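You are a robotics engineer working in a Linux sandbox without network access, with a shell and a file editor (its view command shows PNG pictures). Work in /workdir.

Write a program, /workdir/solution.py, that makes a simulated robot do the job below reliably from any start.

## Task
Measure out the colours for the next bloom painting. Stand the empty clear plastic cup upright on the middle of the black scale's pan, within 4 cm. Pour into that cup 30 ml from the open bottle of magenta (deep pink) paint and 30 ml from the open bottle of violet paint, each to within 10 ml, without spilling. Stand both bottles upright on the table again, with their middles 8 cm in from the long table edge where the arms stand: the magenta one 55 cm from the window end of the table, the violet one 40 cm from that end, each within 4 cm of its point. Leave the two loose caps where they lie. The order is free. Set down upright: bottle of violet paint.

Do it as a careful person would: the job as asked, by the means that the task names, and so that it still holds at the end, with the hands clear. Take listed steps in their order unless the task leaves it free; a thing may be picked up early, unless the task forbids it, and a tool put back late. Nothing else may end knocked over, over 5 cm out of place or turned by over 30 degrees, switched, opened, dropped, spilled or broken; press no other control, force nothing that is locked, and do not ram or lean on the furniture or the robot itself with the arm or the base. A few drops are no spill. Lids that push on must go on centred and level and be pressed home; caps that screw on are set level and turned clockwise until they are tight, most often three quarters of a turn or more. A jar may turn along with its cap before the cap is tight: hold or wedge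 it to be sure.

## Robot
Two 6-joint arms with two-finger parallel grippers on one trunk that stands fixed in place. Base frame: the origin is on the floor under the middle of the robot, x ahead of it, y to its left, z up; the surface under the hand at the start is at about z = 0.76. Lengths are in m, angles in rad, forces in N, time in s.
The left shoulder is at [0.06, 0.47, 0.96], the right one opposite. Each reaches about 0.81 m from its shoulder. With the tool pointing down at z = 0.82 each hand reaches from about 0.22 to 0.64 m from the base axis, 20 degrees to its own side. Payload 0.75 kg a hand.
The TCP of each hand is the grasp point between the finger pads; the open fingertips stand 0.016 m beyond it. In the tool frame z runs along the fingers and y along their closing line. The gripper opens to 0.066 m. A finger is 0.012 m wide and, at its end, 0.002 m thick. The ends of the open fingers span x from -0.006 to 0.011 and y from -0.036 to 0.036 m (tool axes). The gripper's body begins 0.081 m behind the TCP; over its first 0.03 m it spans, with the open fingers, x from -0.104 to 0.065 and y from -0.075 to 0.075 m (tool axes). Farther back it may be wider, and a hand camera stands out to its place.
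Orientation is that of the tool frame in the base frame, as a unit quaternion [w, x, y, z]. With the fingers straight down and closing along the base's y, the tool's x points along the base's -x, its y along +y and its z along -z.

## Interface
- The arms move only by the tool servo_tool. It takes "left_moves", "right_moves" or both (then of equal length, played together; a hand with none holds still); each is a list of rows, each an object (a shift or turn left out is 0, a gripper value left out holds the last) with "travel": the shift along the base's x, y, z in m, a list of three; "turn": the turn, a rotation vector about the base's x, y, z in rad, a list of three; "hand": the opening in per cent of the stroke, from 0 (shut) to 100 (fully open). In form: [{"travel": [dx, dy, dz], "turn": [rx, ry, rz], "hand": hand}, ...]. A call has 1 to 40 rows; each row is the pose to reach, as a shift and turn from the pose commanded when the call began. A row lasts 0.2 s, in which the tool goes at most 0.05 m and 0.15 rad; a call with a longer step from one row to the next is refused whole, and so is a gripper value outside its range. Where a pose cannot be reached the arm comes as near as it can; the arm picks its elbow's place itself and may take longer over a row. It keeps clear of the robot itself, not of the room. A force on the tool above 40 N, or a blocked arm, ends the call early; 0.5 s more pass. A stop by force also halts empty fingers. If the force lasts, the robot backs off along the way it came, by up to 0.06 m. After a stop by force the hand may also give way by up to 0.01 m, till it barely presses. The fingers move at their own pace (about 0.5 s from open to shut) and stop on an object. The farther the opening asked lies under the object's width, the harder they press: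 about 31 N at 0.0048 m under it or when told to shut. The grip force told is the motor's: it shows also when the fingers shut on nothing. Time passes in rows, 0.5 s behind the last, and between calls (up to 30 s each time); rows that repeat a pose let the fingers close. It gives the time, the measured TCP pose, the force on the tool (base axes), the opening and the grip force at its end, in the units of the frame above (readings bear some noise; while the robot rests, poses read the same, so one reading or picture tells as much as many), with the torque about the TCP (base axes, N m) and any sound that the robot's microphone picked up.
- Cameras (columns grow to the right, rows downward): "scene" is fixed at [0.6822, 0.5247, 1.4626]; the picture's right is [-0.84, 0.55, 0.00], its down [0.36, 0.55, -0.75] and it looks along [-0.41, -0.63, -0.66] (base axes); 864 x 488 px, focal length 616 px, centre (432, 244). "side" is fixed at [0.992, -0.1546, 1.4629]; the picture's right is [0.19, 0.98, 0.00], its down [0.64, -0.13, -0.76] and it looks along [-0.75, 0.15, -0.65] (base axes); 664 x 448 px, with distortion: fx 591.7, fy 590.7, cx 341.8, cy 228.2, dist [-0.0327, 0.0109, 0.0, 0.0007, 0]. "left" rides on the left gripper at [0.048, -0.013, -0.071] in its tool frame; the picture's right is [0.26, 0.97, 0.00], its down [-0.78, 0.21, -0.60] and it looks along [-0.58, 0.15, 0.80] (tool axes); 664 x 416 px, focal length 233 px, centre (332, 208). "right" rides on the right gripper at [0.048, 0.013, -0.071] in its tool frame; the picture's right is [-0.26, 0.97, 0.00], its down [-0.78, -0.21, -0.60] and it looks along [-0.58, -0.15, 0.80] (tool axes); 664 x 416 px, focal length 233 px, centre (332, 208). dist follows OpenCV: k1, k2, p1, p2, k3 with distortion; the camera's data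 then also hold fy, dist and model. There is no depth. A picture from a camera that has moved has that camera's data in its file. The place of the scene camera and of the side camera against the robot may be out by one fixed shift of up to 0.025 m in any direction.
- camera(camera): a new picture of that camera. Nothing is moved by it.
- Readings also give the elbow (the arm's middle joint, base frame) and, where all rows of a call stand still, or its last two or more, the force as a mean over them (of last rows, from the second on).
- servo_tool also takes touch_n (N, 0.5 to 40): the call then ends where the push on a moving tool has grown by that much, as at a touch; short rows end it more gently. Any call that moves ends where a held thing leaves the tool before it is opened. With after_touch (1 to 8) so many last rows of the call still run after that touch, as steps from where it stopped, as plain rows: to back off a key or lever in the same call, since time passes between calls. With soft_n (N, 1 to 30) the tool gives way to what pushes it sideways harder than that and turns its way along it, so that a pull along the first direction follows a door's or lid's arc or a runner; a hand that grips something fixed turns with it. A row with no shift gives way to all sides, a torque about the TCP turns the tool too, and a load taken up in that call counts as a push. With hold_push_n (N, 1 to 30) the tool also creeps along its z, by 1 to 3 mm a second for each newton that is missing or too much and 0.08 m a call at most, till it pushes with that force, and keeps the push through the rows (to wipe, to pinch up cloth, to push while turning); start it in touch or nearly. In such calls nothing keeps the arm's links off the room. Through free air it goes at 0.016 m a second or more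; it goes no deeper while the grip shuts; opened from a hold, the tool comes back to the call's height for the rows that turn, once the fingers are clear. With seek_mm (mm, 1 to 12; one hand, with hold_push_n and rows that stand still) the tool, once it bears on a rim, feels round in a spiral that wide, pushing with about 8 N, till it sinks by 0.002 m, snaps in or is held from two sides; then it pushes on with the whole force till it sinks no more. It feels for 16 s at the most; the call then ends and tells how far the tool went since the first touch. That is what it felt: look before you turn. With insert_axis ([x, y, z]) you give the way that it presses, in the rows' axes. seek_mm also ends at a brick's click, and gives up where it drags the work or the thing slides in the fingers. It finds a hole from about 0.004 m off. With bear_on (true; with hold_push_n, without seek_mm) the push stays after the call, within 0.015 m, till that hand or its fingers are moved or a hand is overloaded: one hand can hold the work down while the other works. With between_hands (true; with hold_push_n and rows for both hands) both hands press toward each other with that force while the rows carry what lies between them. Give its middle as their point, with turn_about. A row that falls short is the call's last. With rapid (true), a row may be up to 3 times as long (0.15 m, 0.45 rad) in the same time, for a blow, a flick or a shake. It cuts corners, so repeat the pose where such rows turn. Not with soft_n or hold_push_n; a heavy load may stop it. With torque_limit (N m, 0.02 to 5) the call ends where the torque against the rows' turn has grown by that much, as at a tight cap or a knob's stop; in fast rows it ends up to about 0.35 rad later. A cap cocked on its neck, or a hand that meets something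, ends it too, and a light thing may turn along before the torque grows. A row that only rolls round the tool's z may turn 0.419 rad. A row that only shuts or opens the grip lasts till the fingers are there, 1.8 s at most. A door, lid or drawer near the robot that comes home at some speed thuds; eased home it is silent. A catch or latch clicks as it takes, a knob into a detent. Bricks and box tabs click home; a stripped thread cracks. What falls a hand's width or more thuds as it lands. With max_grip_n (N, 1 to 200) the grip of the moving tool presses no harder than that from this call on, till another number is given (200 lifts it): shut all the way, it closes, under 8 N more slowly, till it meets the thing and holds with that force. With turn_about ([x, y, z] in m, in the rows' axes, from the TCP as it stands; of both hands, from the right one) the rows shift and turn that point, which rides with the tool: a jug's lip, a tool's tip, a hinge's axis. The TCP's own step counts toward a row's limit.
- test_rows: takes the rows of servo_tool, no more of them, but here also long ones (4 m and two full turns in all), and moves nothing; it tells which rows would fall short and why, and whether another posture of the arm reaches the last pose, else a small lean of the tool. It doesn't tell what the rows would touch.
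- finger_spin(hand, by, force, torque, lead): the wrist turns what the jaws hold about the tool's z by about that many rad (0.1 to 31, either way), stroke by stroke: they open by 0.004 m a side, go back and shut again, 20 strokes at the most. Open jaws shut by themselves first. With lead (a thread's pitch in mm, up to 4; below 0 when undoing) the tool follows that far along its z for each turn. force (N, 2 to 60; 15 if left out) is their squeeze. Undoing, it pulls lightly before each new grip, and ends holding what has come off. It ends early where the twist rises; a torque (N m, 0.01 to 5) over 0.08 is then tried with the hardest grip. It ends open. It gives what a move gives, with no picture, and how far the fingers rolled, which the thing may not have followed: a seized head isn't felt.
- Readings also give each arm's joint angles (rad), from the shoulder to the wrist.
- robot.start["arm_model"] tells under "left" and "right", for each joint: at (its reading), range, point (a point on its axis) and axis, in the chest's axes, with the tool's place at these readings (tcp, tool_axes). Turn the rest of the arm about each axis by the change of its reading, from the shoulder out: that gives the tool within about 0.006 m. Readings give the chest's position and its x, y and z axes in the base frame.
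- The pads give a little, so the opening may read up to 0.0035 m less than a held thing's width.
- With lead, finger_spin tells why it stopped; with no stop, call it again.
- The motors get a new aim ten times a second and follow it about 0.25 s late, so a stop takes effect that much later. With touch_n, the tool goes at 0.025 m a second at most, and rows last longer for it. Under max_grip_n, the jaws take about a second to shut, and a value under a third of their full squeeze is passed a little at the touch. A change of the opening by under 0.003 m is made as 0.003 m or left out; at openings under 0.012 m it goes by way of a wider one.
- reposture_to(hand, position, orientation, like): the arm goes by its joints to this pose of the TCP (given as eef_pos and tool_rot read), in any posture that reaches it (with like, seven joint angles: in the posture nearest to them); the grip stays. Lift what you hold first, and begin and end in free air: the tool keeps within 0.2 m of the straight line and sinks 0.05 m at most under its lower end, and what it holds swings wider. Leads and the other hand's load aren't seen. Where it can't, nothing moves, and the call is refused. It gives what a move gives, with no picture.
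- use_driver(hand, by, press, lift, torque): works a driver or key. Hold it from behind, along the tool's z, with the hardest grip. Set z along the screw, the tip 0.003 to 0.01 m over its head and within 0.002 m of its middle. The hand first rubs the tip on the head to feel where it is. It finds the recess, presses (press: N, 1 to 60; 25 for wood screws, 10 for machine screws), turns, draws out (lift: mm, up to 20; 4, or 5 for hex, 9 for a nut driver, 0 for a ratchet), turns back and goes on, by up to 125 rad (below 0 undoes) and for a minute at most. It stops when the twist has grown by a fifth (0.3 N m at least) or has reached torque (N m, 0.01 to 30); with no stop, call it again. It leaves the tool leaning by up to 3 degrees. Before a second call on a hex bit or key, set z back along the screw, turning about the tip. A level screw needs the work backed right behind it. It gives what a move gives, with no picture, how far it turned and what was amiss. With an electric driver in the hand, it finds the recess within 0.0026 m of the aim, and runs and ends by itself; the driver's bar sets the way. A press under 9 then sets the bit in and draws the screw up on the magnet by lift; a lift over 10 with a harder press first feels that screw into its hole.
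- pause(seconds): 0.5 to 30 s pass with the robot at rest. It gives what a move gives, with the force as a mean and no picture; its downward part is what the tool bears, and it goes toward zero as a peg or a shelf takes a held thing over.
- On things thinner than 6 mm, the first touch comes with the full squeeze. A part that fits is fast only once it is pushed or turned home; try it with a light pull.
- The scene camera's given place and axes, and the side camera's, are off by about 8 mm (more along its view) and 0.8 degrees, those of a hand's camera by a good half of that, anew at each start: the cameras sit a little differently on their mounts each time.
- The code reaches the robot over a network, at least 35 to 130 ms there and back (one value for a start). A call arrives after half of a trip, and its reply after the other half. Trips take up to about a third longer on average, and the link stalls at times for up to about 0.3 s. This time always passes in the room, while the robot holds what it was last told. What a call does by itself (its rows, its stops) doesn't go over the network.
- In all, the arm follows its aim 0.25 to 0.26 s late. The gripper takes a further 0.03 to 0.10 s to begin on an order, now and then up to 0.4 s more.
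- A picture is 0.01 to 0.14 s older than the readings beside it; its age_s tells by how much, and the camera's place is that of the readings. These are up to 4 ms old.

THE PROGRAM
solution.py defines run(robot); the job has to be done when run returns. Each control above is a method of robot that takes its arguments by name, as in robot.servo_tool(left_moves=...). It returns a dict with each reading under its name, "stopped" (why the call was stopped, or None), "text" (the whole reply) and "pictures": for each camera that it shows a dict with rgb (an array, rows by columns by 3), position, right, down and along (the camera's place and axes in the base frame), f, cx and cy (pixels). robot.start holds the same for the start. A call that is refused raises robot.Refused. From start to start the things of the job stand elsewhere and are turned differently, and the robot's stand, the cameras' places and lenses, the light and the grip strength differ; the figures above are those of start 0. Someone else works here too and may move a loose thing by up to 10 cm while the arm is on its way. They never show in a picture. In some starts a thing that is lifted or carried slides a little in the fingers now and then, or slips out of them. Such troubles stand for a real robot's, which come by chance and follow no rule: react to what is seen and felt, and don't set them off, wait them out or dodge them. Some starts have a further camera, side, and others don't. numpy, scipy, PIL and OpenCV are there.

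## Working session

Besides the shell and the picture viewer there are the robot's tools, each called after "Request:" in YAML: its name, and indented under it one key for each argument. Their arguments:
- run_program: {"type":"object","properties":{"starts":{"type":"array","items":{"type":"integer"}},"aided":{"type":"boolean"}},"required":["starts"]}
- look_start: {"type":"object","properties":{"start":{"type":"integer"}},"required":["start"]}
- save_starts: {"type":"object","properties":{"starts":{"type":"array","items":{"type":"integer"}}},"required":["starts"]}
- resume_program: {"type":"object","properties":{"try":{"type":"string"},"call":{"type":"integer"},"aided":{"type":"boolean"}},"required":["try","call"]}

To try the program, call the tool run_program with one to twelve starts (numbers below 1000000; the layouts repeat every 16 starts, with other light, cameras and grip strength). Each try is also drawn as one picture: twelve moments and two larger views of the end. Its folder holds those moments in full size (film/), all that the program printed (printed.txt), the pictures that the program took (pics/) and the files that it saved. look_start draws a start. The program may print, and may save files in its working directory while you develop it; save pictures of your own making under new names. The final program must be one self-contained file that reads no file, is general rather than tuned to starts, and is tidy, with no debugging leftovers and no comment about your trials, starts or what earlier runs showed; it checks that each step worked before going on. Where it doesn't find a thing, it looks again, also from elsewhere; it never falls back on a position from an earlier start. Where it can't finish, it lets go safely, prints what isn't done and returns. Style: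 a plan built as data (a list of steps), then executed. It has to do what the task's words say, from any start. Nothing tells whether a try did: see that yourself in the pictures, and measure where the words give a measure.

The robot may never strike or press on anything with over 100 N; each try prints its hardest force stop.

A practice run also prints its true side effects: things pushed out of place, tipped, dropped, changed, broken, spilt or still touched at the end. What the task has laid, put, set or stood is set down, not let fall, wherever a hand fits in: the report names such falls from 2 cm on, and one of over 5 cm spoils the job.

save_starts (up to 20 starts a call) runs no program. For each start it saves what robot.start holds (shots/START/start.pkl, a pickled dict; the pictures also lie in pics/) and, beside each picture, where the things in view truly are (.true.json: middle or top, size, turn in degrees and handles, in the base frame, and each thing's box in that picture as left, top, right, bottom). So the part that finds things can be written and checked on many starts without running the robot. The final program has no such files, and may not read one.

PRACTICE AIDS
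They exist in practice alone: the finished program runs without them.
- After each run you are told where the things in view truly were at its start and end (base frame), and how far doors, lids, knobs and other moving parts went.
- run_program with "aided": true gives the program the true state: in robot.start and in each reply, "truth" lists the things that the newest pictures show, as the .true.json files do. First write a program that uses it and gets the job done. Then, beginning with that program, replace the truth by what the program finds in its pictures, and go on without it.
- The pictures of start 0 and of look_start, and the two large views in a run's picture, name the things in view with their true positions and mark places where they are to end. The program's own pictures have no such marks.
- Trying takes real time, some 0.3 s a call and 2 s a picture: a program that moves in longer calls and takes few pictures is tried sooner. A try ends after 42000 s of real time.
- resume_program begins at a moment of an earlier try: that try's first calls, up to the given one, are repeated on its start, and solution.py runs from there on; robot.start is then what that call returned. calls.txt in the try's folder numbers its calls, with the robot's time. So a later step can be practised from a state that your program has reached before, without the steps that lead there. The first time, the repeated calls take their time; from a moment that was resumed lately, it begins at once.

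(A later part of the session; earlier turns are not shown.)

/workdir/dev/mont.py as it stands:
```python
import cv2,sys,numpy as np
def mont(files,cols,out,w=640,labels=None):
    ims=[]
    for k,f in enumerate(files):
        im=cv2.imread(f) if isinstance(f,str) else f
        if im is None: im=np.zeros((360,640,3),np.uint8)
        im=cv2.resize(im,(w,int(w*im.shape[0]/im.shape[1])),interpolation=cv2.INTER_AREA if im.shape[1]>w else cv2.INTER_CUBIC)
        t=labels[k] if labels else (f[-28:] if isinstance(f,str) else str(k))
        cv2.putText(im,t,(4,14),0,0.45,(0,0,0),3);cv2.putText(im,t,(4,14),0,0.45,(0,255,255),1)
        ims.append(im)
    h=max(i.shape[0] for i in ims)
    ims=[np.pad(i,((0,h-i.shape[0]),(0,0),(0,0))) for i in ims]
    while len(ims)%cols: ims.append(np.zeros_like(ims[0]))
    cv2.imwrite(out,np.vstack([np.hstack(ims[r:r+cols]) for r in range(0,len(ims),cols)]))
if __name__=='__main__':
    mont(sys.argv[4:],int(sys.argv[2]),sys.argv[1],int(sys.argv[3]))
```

View /workdir/dev/m1.png

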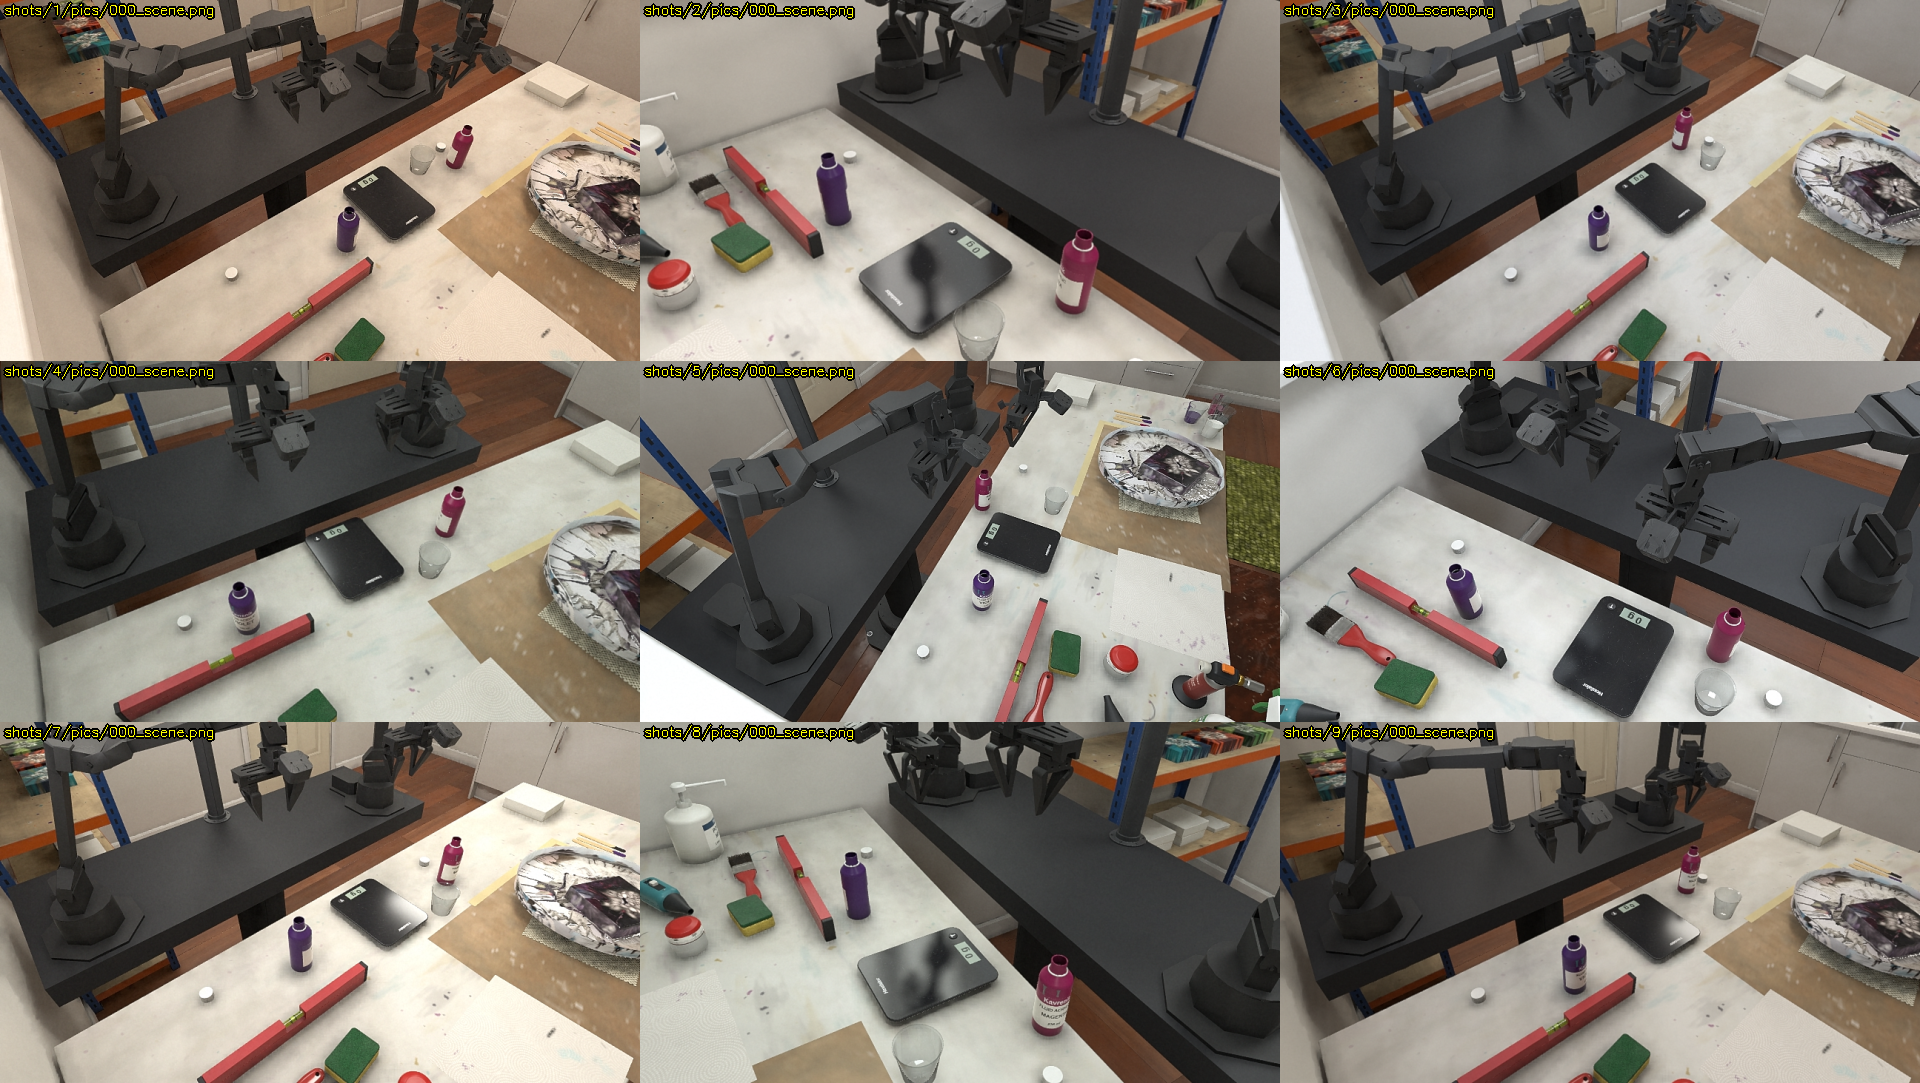

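View /workdir/dev/m2.png

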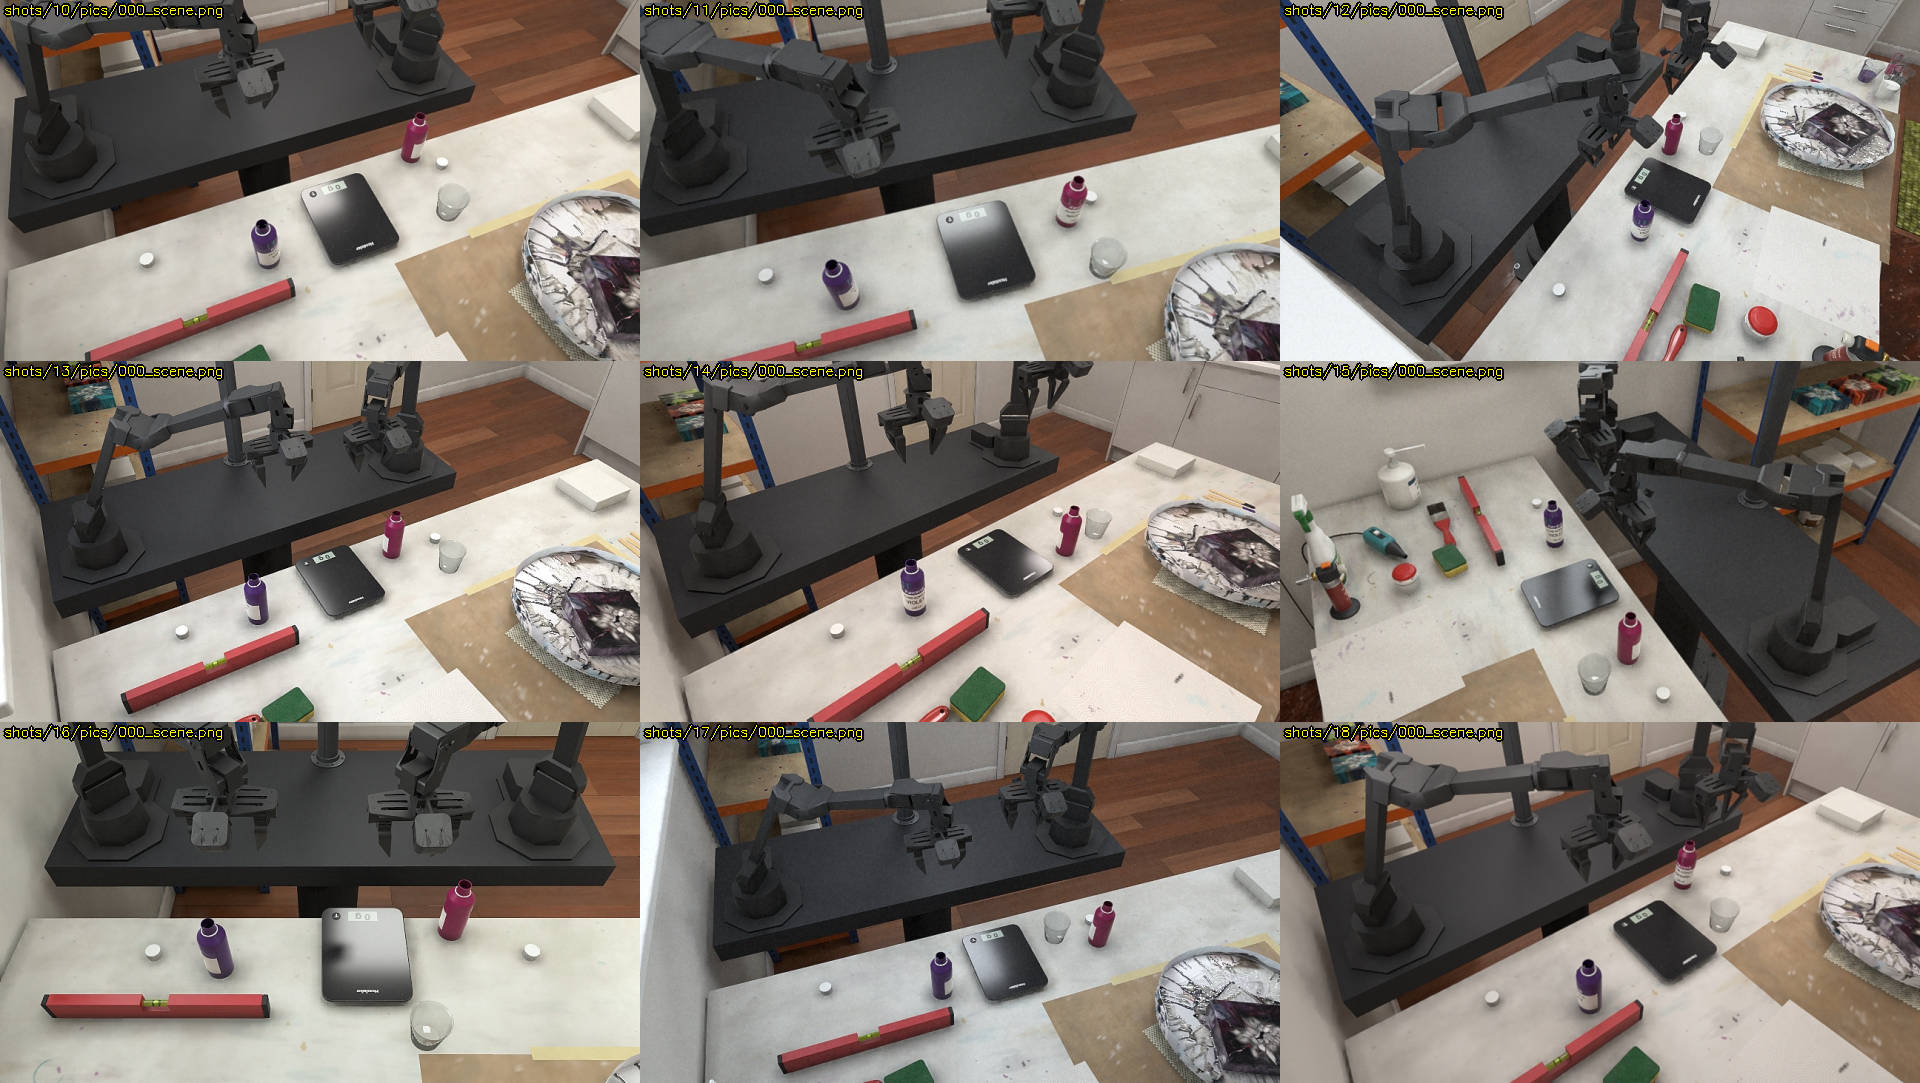

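```bash
cd /workdir; python3 dev/mont.py dev/m1.png 4 480 shots/{1,2,3,4,5,6,7,8,9,10,11,12,13,14,15,16}/pics/000_side.png
python3 dev/mont.py dev/m2.png 3 640 shots/{1,2,3,4,5,6,7,8,9}/pics/000_left.png
python3 - <<'E'
import cv2,json,pickle,numpy as np,sys
sys.path.insert(0,'dev')
from mont import mont
ims=[];lab=[]
for i in [0,2,6,8,16,11]:
  for nm in ['mixing cup','bottle of magenta paint','paint scale']:
    im=cv2.imread(f'shots/{i}/pics/000_scene.png')
    for t in json.load(open(f'shots/{i}/pics/000_scene.true.json'))['things']:
        if t['name']==nm:
            l,tp,r,b=t['box'];cx,cy=(l+r)//2,(tp+b)//2;h=max(r-l,b-tp)//2+8
            ims.append(cv2.getRectSubPix(im,(2*h,2*h),(cx,cy)));lab.append(f'{i}')
mont(ims,6,'dev/m3.png',320,lab)
for i in range(20):
    s=pickle.load(open(f'shots/{i}/start.pkl','rb'))
    print(i,[(c,p['rgb'].shape[:2],p['f'],p['position'].round(2).tolist() if c in('scene','side') else '',p.get('dist'),p.get('model')) for c,p in s['pictures'].items()])
E
```

```text
0 [('scene', (488, 864), 615.6, [0.68, 0.52, 1.46], None, None), ('right', (416, 664), 233.3, '', None, None), ('left', (416, 664), 233.3, '', None, None), ('side', (448, 664), 591.7, [0.99, -0.15, 1.46], array([-0.0327,  0.0109,  0.    ,  0.0007,  0.    ]), 'radial')]
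1 [('scene', (488, 864), 483.8, [0.8, -0.41, 1.58], None, None), ('right', (416, 664), 233.3, '', None, None), ('left', (416, 664), 233.3, '', None, None), ('side', (448, 664), 592.9, [1.25, 0.1, 1.78], array([-0.0327,  0.0109,  0.    ,  0.0007,  0.    ]), 'radial')]
2 [('scene', (488, 864), 653.3, [0.75, 0.52, 1.38], None, None), ('right', (416, 664), 233.3, '', None, None), ('left', (416, 664), 233.3, '', None, None), ('side', (448, 664), 438.4, [0.76, -0.47, 1.51], array([-0.0327,  0.0109,  0.    ,  0.0007,  0.    ]), 'radial')]
3 [('scene', (488, 864), 489.9, [0.79, -0.44, 1.55], None, None), ('right', (416, 664), 233.3, '', None, None), ('left', (416, 664), 233.3, '', None, None), ('side', (448, 664), 555.1, [0.73, 0.49, 1.55], array([-0.0327,  0.0109,  0.    ,  0.0007,  0.    ]), 'radial')]
4 [('scene', (488, 864), 555.7, [0.84, -0.31, 1.56], None, None), ('right', (416, 664), 233.3, '', None, None), ('left', (416, 664), 233.3, '', None, None), ('side', (448, 664), 592.9, [1.17, -0.48, 2.23], array([-0.0327,  0.0109,  0.    ,  0.0007,  0.    ]), 'radial')]
5 [('scene', (488, 864), 454.9, [0.55, -0.57, 1.58], None, None), ('right', (416, 664), 233.3, '', None, None), ('left', (416, 664), 233.3, '', None, None), ('side', (448, 664), 496.4, [0.78, 0.17, 1.65], array([-0.0327,  0.0109,  0.    ,  0.0007,  0.    ]), 'radial')]
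6 [('scene', (488, 864), 634.2, [0.81, 0.28, 1.61], None, None), ('right', (416, 664), 233.3, '', None, None), ('left', (416, 664), 233.3, '', None, None), ('side', (448, 664), 592.9, [1.1, -0.23, 1.87], array([-0.0327,  0.0109,  0.    ,  0.0007,  0.    ]), 'radial')]
7 [('scene', (488, 864), 516.6, [0.86, -0.47, 1.48], None, None), ('right', (416, 664), 233.3, '', None, None), ('left', (416, 664), 233.3, '', None, None), ('side', (448, 664), 592.9, [0.67, 0.98, 1.68], array([-0.0327,  0.0109,  0.    ,  0.0007,  0.    ]), 'radial')]
8 [('scene', (488, 864), 625.9, [0.68, 0.66, 1.38], None, None), ('right', (416, 664), 233.3, '', None, None), ('left', (416, 664), 233.3, '', None, None), ('side', (448, 664), 592.9, [1.0, -0.36, 1.38], array([-0.0327,  0.0109,  0.    ,  0.0007,  0.    ]), 'radial')]
9 [('scene', (488, 864), 510.2, [0.9, -0.47, 1.42], None, None), ('right', (416, 664), 233.3, '', None, None), ('left', (416, 664), 233.3, '', None, None), ('side', (448, 664), 525.6, [0.85, 0.29, 1.59], array([-0.0327,  0.0109,  0.    ,  0.0007,  0.    ]), 'radial')]
10 [('scene', (488, 864), 573.3, [0.89, -0.17, 1.62], None, None), ('right', (416, 664), 233.3, '', None, None), ('left', (416, 664), 233.3, '', None, None), ('side', (448, 664), 513.3, [0.75, 0.53, 1.52], array([-0.0327,  0.0109,  0.    ,  0.0007,  0.    ]), 'radial')]
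11 [('scene', (488, 864), 612.1, [0.89, -0.08, 1.63], None, None), ('right', (416, 664), 233.3, '', None, None), ('left', (416, 664), 233.3, '', None, None), ('side', (448, 664), 451.2, [0.69, 0.6, 1.5], array([-0.0327,  0.0109,  0.    ,  0.0007,  0.    ]), 'radial')]
12 [('scene', (488, 864), 453.8, [0.61, -0.55, 1.58], None, None), ('right', (416, 664), 233.3, '', None, None), ('left', (416, 664), 233.3, '', None, None), ('side', (448, 664), 582.1, [0.94, 0.34, 1.44], array([-0.0327,  0.0109,  0.    ,  0.0007,  0.    ]), 'radial')]
13 [('scene', (488, 864), 670.4, [1.18, -0.4, 1.74], None, None), ('right', (416, 664), 233.3, '', None, None), ('left', (416, 664), 233.3, '', None, None), ('side', (448, 664), 592.9, [0.96, 0.26, 1.53], array([-0.0327,  0.0109,  0.    ,  0.0007,  0.    ]), 'radial')]
14 [('scene', (488, 864), 501.3, [0.91, -0.46, 1.44], None, None), ('right', (416, 664), 233.3, '', None, None), ('left', (416, 664), 233.3, '', None, None), ('side', (448, 664), 520.4, [0.82, 0.63, 1.44], array([-0.0327,  0.0109,  0.    ,  0.0007,  0.    ]), 'radial')]
15 [('scene', (488, 864), 670.4, [0.73, 0.85, 1.73], None, None), ('right', (416, 664), 233.3, '', None, None), ('left', (416, 664), 233.3, '', None, None), ('side', (448, 664), 586.5, [0.96, 0.21, 1.51], array([-0.0327,  0.0109,  0.    ,  0.0007,  0.    ]), 'radial')]
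16 [('scene', (488, 864), 670.4, [0.88, -0.04, 1.59], None, None), ('right', (416, 664), 233.3, '', None, None), ('left', (416, 664), 233.3, '', None, None), ('side', (448, 664), 592.9, [0.87, 0.51, 1.87], array([-0.0327,  0.0109,  0.    ,  0.0007,  0.    ]), 'radial')]
17 [('scene', (488, 864), 670.4, [1.17, -0.25, 1.82], None, None), ('right', (416, 664), 233.3, '', None, None), ('left', (416, 664), 233.3, '', None, None), ('side', (448, 664), 592.9, [0.95, 0.37, 1.48], array([-0.0327,  0.0109,  0.    ,  0.0007,  0.    ]), 'radial')]
18 [('scene', (488, 864), 516.6, [0.82, -0.39, 1.5], None, None), ('right', (416, 664), 233.3, '', None, None), ('left', (416, 664), 233.3, '', None, None), ('side', (448, 664), 515.6, [0.62, 0.52, 1.5], array([-0.0327,  0.0109,  0.    ,  0.0007,  0.    ]), 'radial')]
19 [('scene', (488, 864), 670.4, [-0.36, 0.39, 1.4], None, None), ('right', (416, 664), 233.3, '', None, None), ('left', (416, 664), 233.3, '', None, None), ('side', (448, 664), 592.9, [1.36, -0.17, 1.56], array([-0.0327,  0.0109,  0.    ,  0.0007,  0.    ]), 'radial')]
```

View /workdir/dev/m1.png

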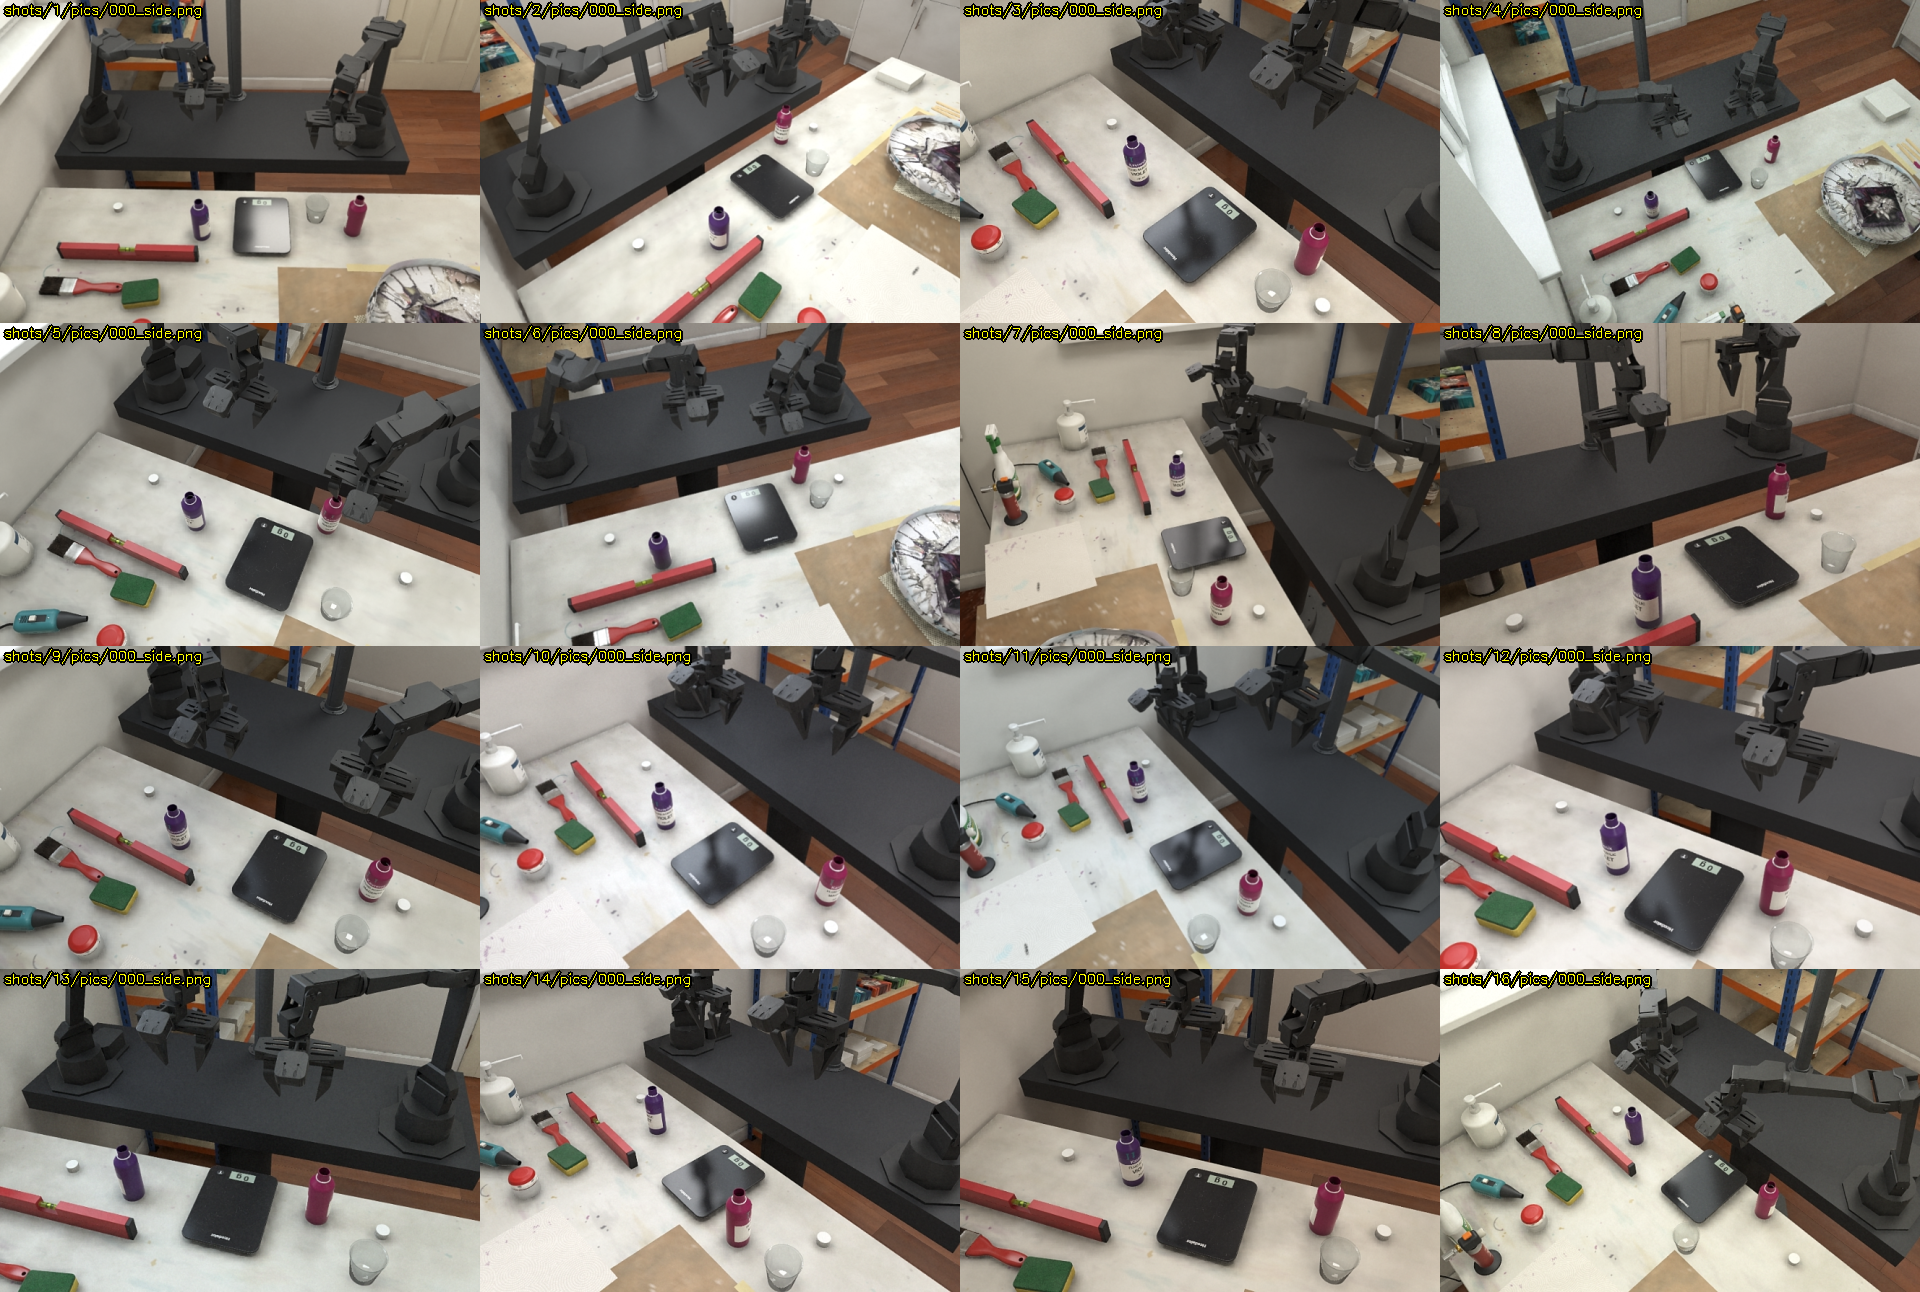

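View /workdir/dev/m3.png

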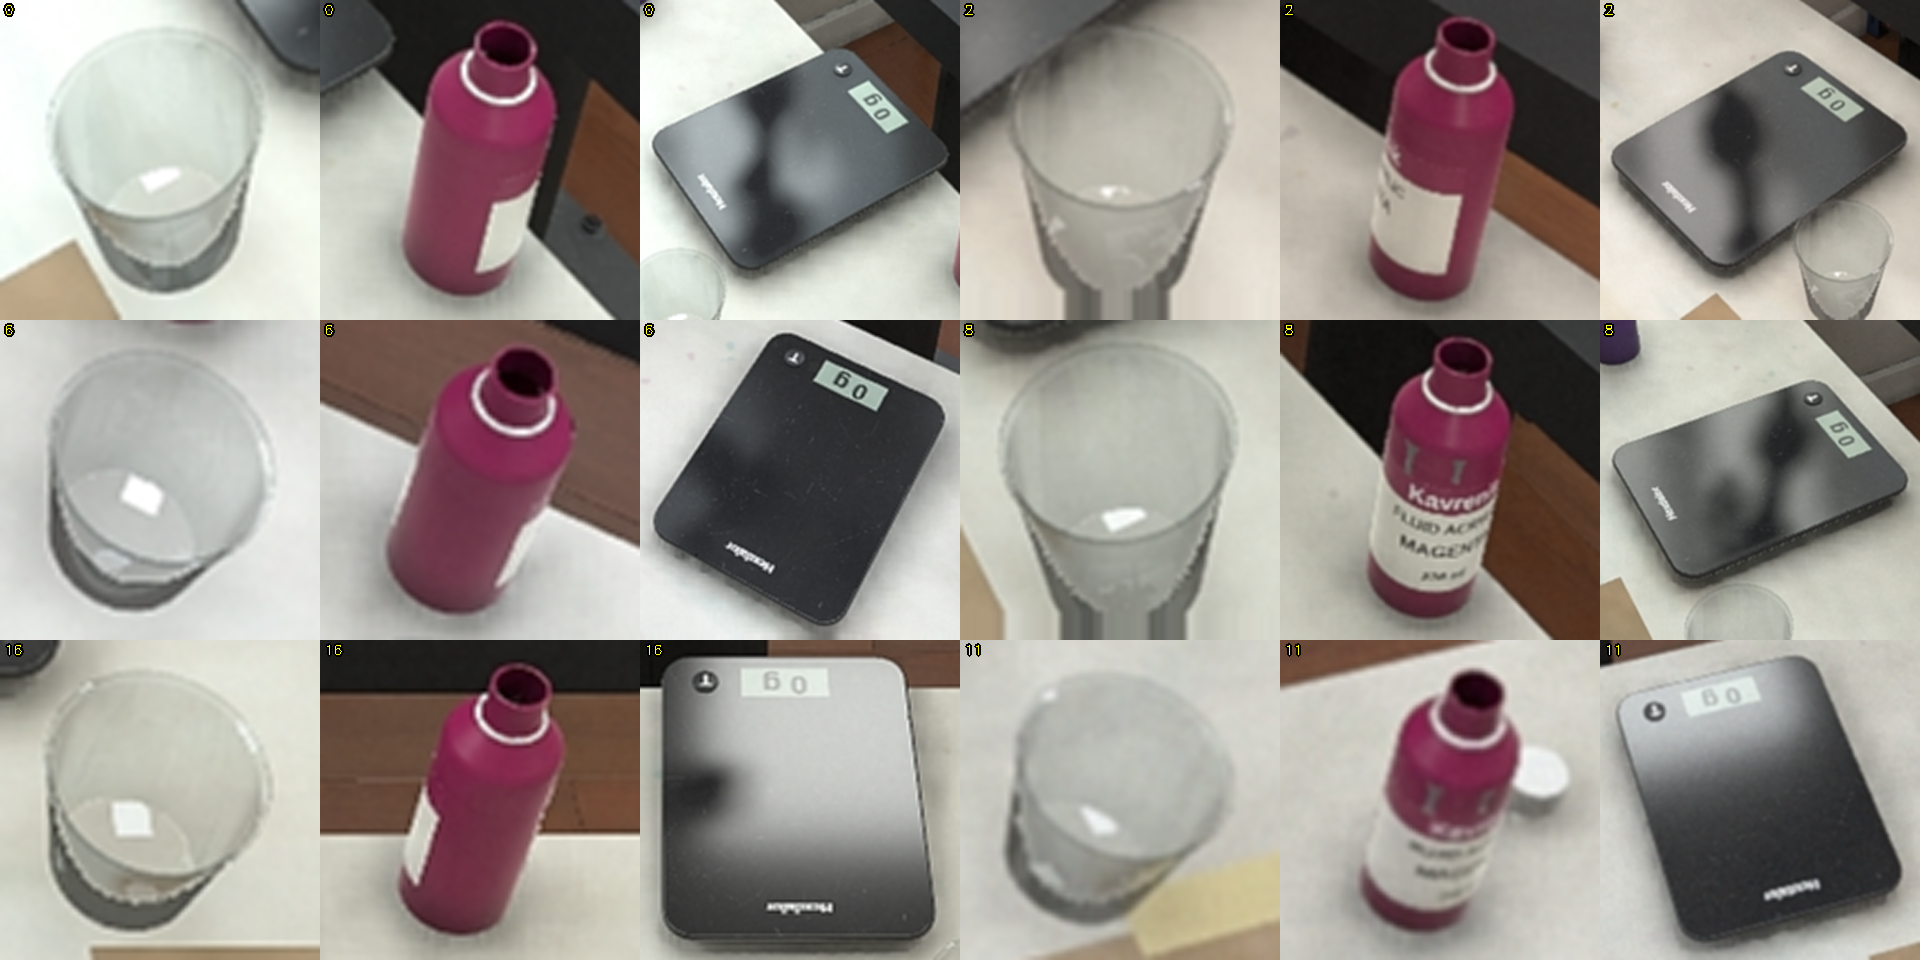

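```bash
cd /workdir; cat > dev/lib0.py <<'E'
import math, time, pickle
import numpy as np, cv2
from scipy.spatial.transform import Rotation as Rot
UP=np.array([0,0,1.])
def rv(v): return Rot.from_rotvec(v).as_matrix()
def tov(R): return Rot.from_matrix(R).as_rotvec()
def quat2R(q): return Rot.from_quat([q[1],q[2],q[3],q[0]]).as_matrix()
def R2quat(R):
    x,y,z,w=Rot.from_matrix(R).as_quat(); return [w,x,y,z]
def aim(yaw,pitch,roll=0.):
    z=np.array([math.cos(pitch)*math.cos(yaw),math.cos(pitch)*math.sin(yaw),-math.sin(pitch)])
    y=np.array([-math.sin(yaw),math.cos(yaw),0.])
    return np.column_stack([np.cross(y,z),y,z])@rv([0,0,roll])
D=math.radians
class Rig:
    def __init__(s,robot):
        s.robot=robot; s.last=robot.start; s.log=[]; s.n=0
        s.cmd={h:s.pose(h) for h in('left','right')}
        s.truth={}; s.note(robot.start,'start')
    def note(s,r,what):
        for t in r.get('truth') or []:
            if isinstance(t,dict): s.truth[t['name']]=t
        e={k:v for k,v in r.items() if k!='pictures'}; e['what']=what
        e['cmd']={h:(p.copy(),R.copy()) for h,(p,R) in s.cmd.items()}
        e['pictures']={c:{**{k:v for k,v in p.items() if k!='rgb'},'png':cv2.imencode('.png',p['rgb'][:,:,::-1])[1]} for c,p in (r.get('pictures') or {}).items()}
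        s.log.append(e)
        if 'left_eef_pos' in r: s.last=r
        return r
    def save(s): pickle.dump(s.log,open('log.pkl','wb'))
    def pose(s,h): return np.array(s.last[h+'_eef_pos']),quat2R(s.last[h+'_tool_rot'])
    def cam(s,c,what=''):
        return s.note(s.robot.camera(camera=c),'cam '+c+' '+what)
    def rows(s,h,poses,hand=None,what='',**kw):
        for k in range(0,len(poses),40):
            p0,R0=s.cmd[h]; ch=poses[k:k+40]
            rows=[{'travel':(p-p0).tolist(),'turn':tov(R@R0.T).tolist()} for p,R in ch]
            if hand is not None: rows[0]['hand']=hand
            r=s.robot.servo_tool(**{h+'_moves':rows},**kw)
            s.cmd[h]=ch[-1]; s.note(r,'move '+h+' '+what)
            p,R=s.pose(h)
            print(f"{r['time_s']:.1f} {h} {what} err",np.round((p-s.cmd[h][0])*1000,1),np.round(np.degrees(tov(R@s.cmd[h][1].T)),1),'q',np.round(r[h+'_joint angles'],2),'F',r[h+'_force'],r[h+'_moment'],r[h+'_opening'],r[h+'_grip_force'],r['stopped'],list(r.get('pictures') or []))
            if r['stopped']: print(r['text']); s.cmd[h]=(p,R); break
        return r
    def go(s,h,p,R=None,v=0.03,w=0.1,**kw):
        p0,R0=s.cmd[h]; R=R0 if R is None else R; p=np.array(p,float)
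        d=tov(R@R0.T); n=max(1,int(math.ceil(1.5*max(np.linalg.norm(p-p0)/v,np.linalg.norm(d)/w))))
        u=np.arange(1,n+1)/n; u=3*u*u-2*u**3
        return s.rows(h,[(p0+(p-p0)*a,rv(d*a)@R0) for a in u],**kw)
    def grip(s,h,hand,n=3,**kw): return s.rows(h,[s.cmd[h]]*n,hand=hand,what='grip',**kw)
    def repost(s,h,p,R,like=None):
        kw={'like':list(like)} if like is not None else {}
        r=s.robot.reposture_to(hand=h,position=list(map(float,p)),orientation=R2quat(R),**kw)
        s.cmd[h]=(np.array(p,float),R); s.note(r,'repost'); pp,RR=s.pose(h)
        print(f"{r['time_s']:.1f} repost",np.round((pp-p)*1000,1),np.round(np.degrees(tov(RR@R.T)),1),np.round(r[h+'_joint angles'],2),r['stopped'])
        return r
E
cat > dev/e1.py <<'E'
def run(robot):
    g=Rig(robot)
    try: body(g)
    finally: g.save()
def body(g):
    print(g.robot.start['truth'])
    cup=np.array(g.truth['mixing cup']['centre']); pan=np.array(g.truth['paint scale pan']['top'])
    r=g.cam('scene'); print({k:v for k,v in r.items() if k not in('pictures','truth')})
    # pinch wall on +y side
    R=aim(0,D(90)); R=rv([-D(8),0,0])@R
    rim=np.array([cup[0],cup[1]+0.032,0.815])
    for dz in (0.2,0.12,0.06):
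        r=g.go('left',rim-R[:,2]*dz,R,hand=70,what=f'above{dz}'); g.cam('left')
    print(r['text'])
    g.go('left',rim,R,v=0.015,what='down'); g.cam('left'); g.cam('scene')
    g.grip('left',0,n=6,max_grip_n=10); g.cam('left'); g.cam('scene');print(g.truth['mixing cup'])
    g.go('left',rim+[0,0,0.05],what='lift'); g.cam('left'); g.cam('scene');print(g.truth['mixing cup'])
    c=np.array(g.truth['mixing cup']['centre'])
    p=g.cmd['left'][0]+[pan[0]-c[0],pan[1]-c[1],0]
    g.go('left',p,what='over');g.cam('left'); g.cam('scene');print(g.truth['mixing cup'])
    z=g.truth['mixing cup']['foot_top_z'][0]
    g.go('left',p-[0,0,z-0.778-0.006],v=0.01,what='lower');g.cam('left'); g.cam('scene');print(g.truth['mixing cup'])
    for k in range(3):
        g.go('left',g.cmd['left'][0]-[0,0,0.003],v=0.01,what='lower');g.cam('left');print(g.truth['mixing cup'])
    g.grip('left',50);g.cam('left');print(g.truth['mixing cup'])
    g.go('left',g.cmd['left'][0]-R[:,2]*0.12,what='up');g.cam('left'); g.cam('scene');print(g.truth['mixing cup'])
    print(g.log[-1]['truth'])
E
cat dev/lib0.py dev/e1.py > solution.py
```

```text
(no output)
```

Request:
run_program:
  starts: [0]
  aided: true

```text
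start 0: the program ran to its end; ended at 26 s after 33 calls; force stops 0; side effects: none; picture: runs/002_start0/film.png
truly, at the start (base frame, m): mixing cup middle [0.525, 0.169, 0.796], turned 78.0 degrees; paint scale pan top [0.37, 0.07, 0.778], turned -90.0 degrees; bottle of magenta paint middle [0.292, 0.25, 0.834], turned -90.0 degrees; front of the table top [0.39, -0.17, 0.76], turned -90.0 degrees; bottle of violet paint middle [0.381, -0.213, 0.834], turned -14.0 degrees; paint scale middle [0.352, 0.07, 0.769], turned -90.0 degrees; paint scale tare button middle [0.266, 0.015, 0.779], slid to -0.0 (shut 0.0, open 0.002); lid middle [0.35, 0.4, 0.769], turned -90.0 degrees; lid middle [0.35, -0.35, 0.769], turned -90.0 degrees; spirit level middle [0.477, -0.31, 0.786], turned -90.0 degrees
truly, at the end (base frame, m): mixing cup middle [0.378, 0.068, 0.814], turned 74.0 degrees; paint scale pan top [0.37, 0.07, 0.778], turned -90.0 degrees; bottle of magenta paint middle [0.292, 0.25, 0.834], turned -90.0 degrees; front of the table top [0.39, -0.17, 0.76], turned -90.0 degrees; bottle of violet paint middle [0.381, -0.213, 0.834], turned -14.0 degrees; paint scale middle [0.352, 0.07, 0.769], turned -90.0 degrees; paint scale tare button middle [0.266, 0.015, 0.779], slid to -0.0 (shut 0.0, open 0.002); lid middle [0.35, 0.4, 0.769], turned -90.0 degrees; lid middle [0.35, -0.35, 0.769], turned -90.0 degrees; spirit level middle [0.477, -0.31, 0.786], turned -90.0 degrees
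truly, parts that move: paint scale tare button slides from 0 (shut) to 2 (open) mm: -0 at the start, -0 to -0 on the way, -0 at the end; paint tray turns from 0 (shut) to 360 (open) degrees: 0 at the start, 0 to 0 on the way, 0 at the end
6.4] [0.3 0.4 0.5] q [0.82 0.54 0.   1.52 0.12 0.99 0.77] F [9.7, -9.4, 0.4] [0.24, 0.23, -0.04] 0.0034 10.5 None []
{'name': 'mixing cup', 'centre': [0.377, 0.068, 0.824], 'size': [0.073, 0.071, 0.071], 'yaw': 74.0, 'tilt': 1, 'foot_top_z': [0.788, 0.861]}
21.1 left lower err [-1.6  4.3 -3.7] [0.2 0.3 0.6] q [0.82 0.54 0.   1.53 0.12 0.98 0.77] F [8.4, -8.8, 1.4] [0.26, 0.24, -0.05] 0.0034 10.6 None []
{'name': 'mixing cup', 'centre': [0.378, 0.068, 0.824], 'size': [0.073, 0.071, 0.071], 'yaw': 74.0, 'tilt': 1, 'foot_top_z': [0.788, 0.86]}
23.5 left grip err [-1.6  4.2 -3.8] [0.1 0.1 0.4] q [0.82 0.54 0.   1.53 0.12 0.98 0.77] F [4.7, -4.3, 1.4] [0.28, 0.17, -0.08] 0.0333 0.0 None []
{'name': 'mixing cup', 'centre': [0.378, 0.068, 0.814], 'size': [0.073, 0.071, 0.071], 'yaw': 74.0, 'tilt': 0, 'foot_top_z': [0.778, 0.849]}
25.6 left up err [ -4.3   2.6 -18.9] [1.5 1.5 0.1] q [0.8  0.39 0.   1.4  0.1  1.29 0.78] F [-1.0, 0.8, -9.7] [-0.3, -0.15, 0.02] 0.0333 0.1 None []
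{'name': 'mixing cup', 'centre': [0.378, 0.068, 0.814], 'size': [0.073, 0.071, 0.071], 'yaw': 74.0, 'tilt': 0, 'foot_top_z': [0.778, 0.849]}
[{'name': 'mixing cup', 'centre': [0.378, 0.068, 0.814], 'size': [0.073, 0.071, 0.071], 'yaw': 74.0, 'tilt': 0, 'foot_top_z': [0.778, 0.849]}, {'name': 'paint scale pan', 'top': [0.37, 0.07, 0.778], 'size': [0.146, 0.14], 'yaw': -90.0}, {'name': 'bottle of magenta paint', 'centre': [0.292, 0.25, 0.834], 'size': [0.052, 0.052, 0.148], 'yaw': -90.0, 'tilt': 0, 'foot_top_z': [0.76, 0.908]}, {'name': 'front of the table', 'top': [0.39, -0.17, 0.76], 'size': [0.4, 0.2], 'yaw': -90.0}, {'name': 'bottle of violet paint', 'centre': [0.381, -0.213, 0.834], 'size': [0.052, 0.052, 0.148], 'yaw': -14.0, 'tilt': 0, 'foot_top_z': [0.76, 0.908]}, {'name': 'paint scale', 'centre': [0.352, 0.07, 0.769], 'size': [0.17, 0.22, 0.018], 'yaw': -90.0, 'tilt': 0, 'foot_top_z': [0.76, 0.778]}, {'name': 'paint scale tare button', 'centre': [0.266, 0.015, 0.779], 'handles': [[0.266, 0.015, 0.781]], 'moves': 'slides', 'axis': [0.0, 0.0, -1.0], 'now': -0.0, 'shut_open': [0.0, 0.002]}, {'name': 'lid', 'centre': [0.35, 0.4, 0.769], 'size': [0.03, 0.03, 0.018], 'yaw': -90.0, 'tilt': 0, 'foot_top_z': [0.76, 0.778]}, {'name': 'lid', 'centre': [0.35, -0.35, 0.769], 'size': [0.03, 0.03, 0.018], 'yaw': -90.0, 'tilt': 0, 'foot_top_z': [0.76, 0.778]}, {'name': 'spirit level', 'centre': [0.477, -0.31, 0.786], 'size': [0.4, 0.022, 0.052], 'yaw': -90.0, 'tilt': 0, 'foot_top_z': [0.76, 0.812]}]
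```

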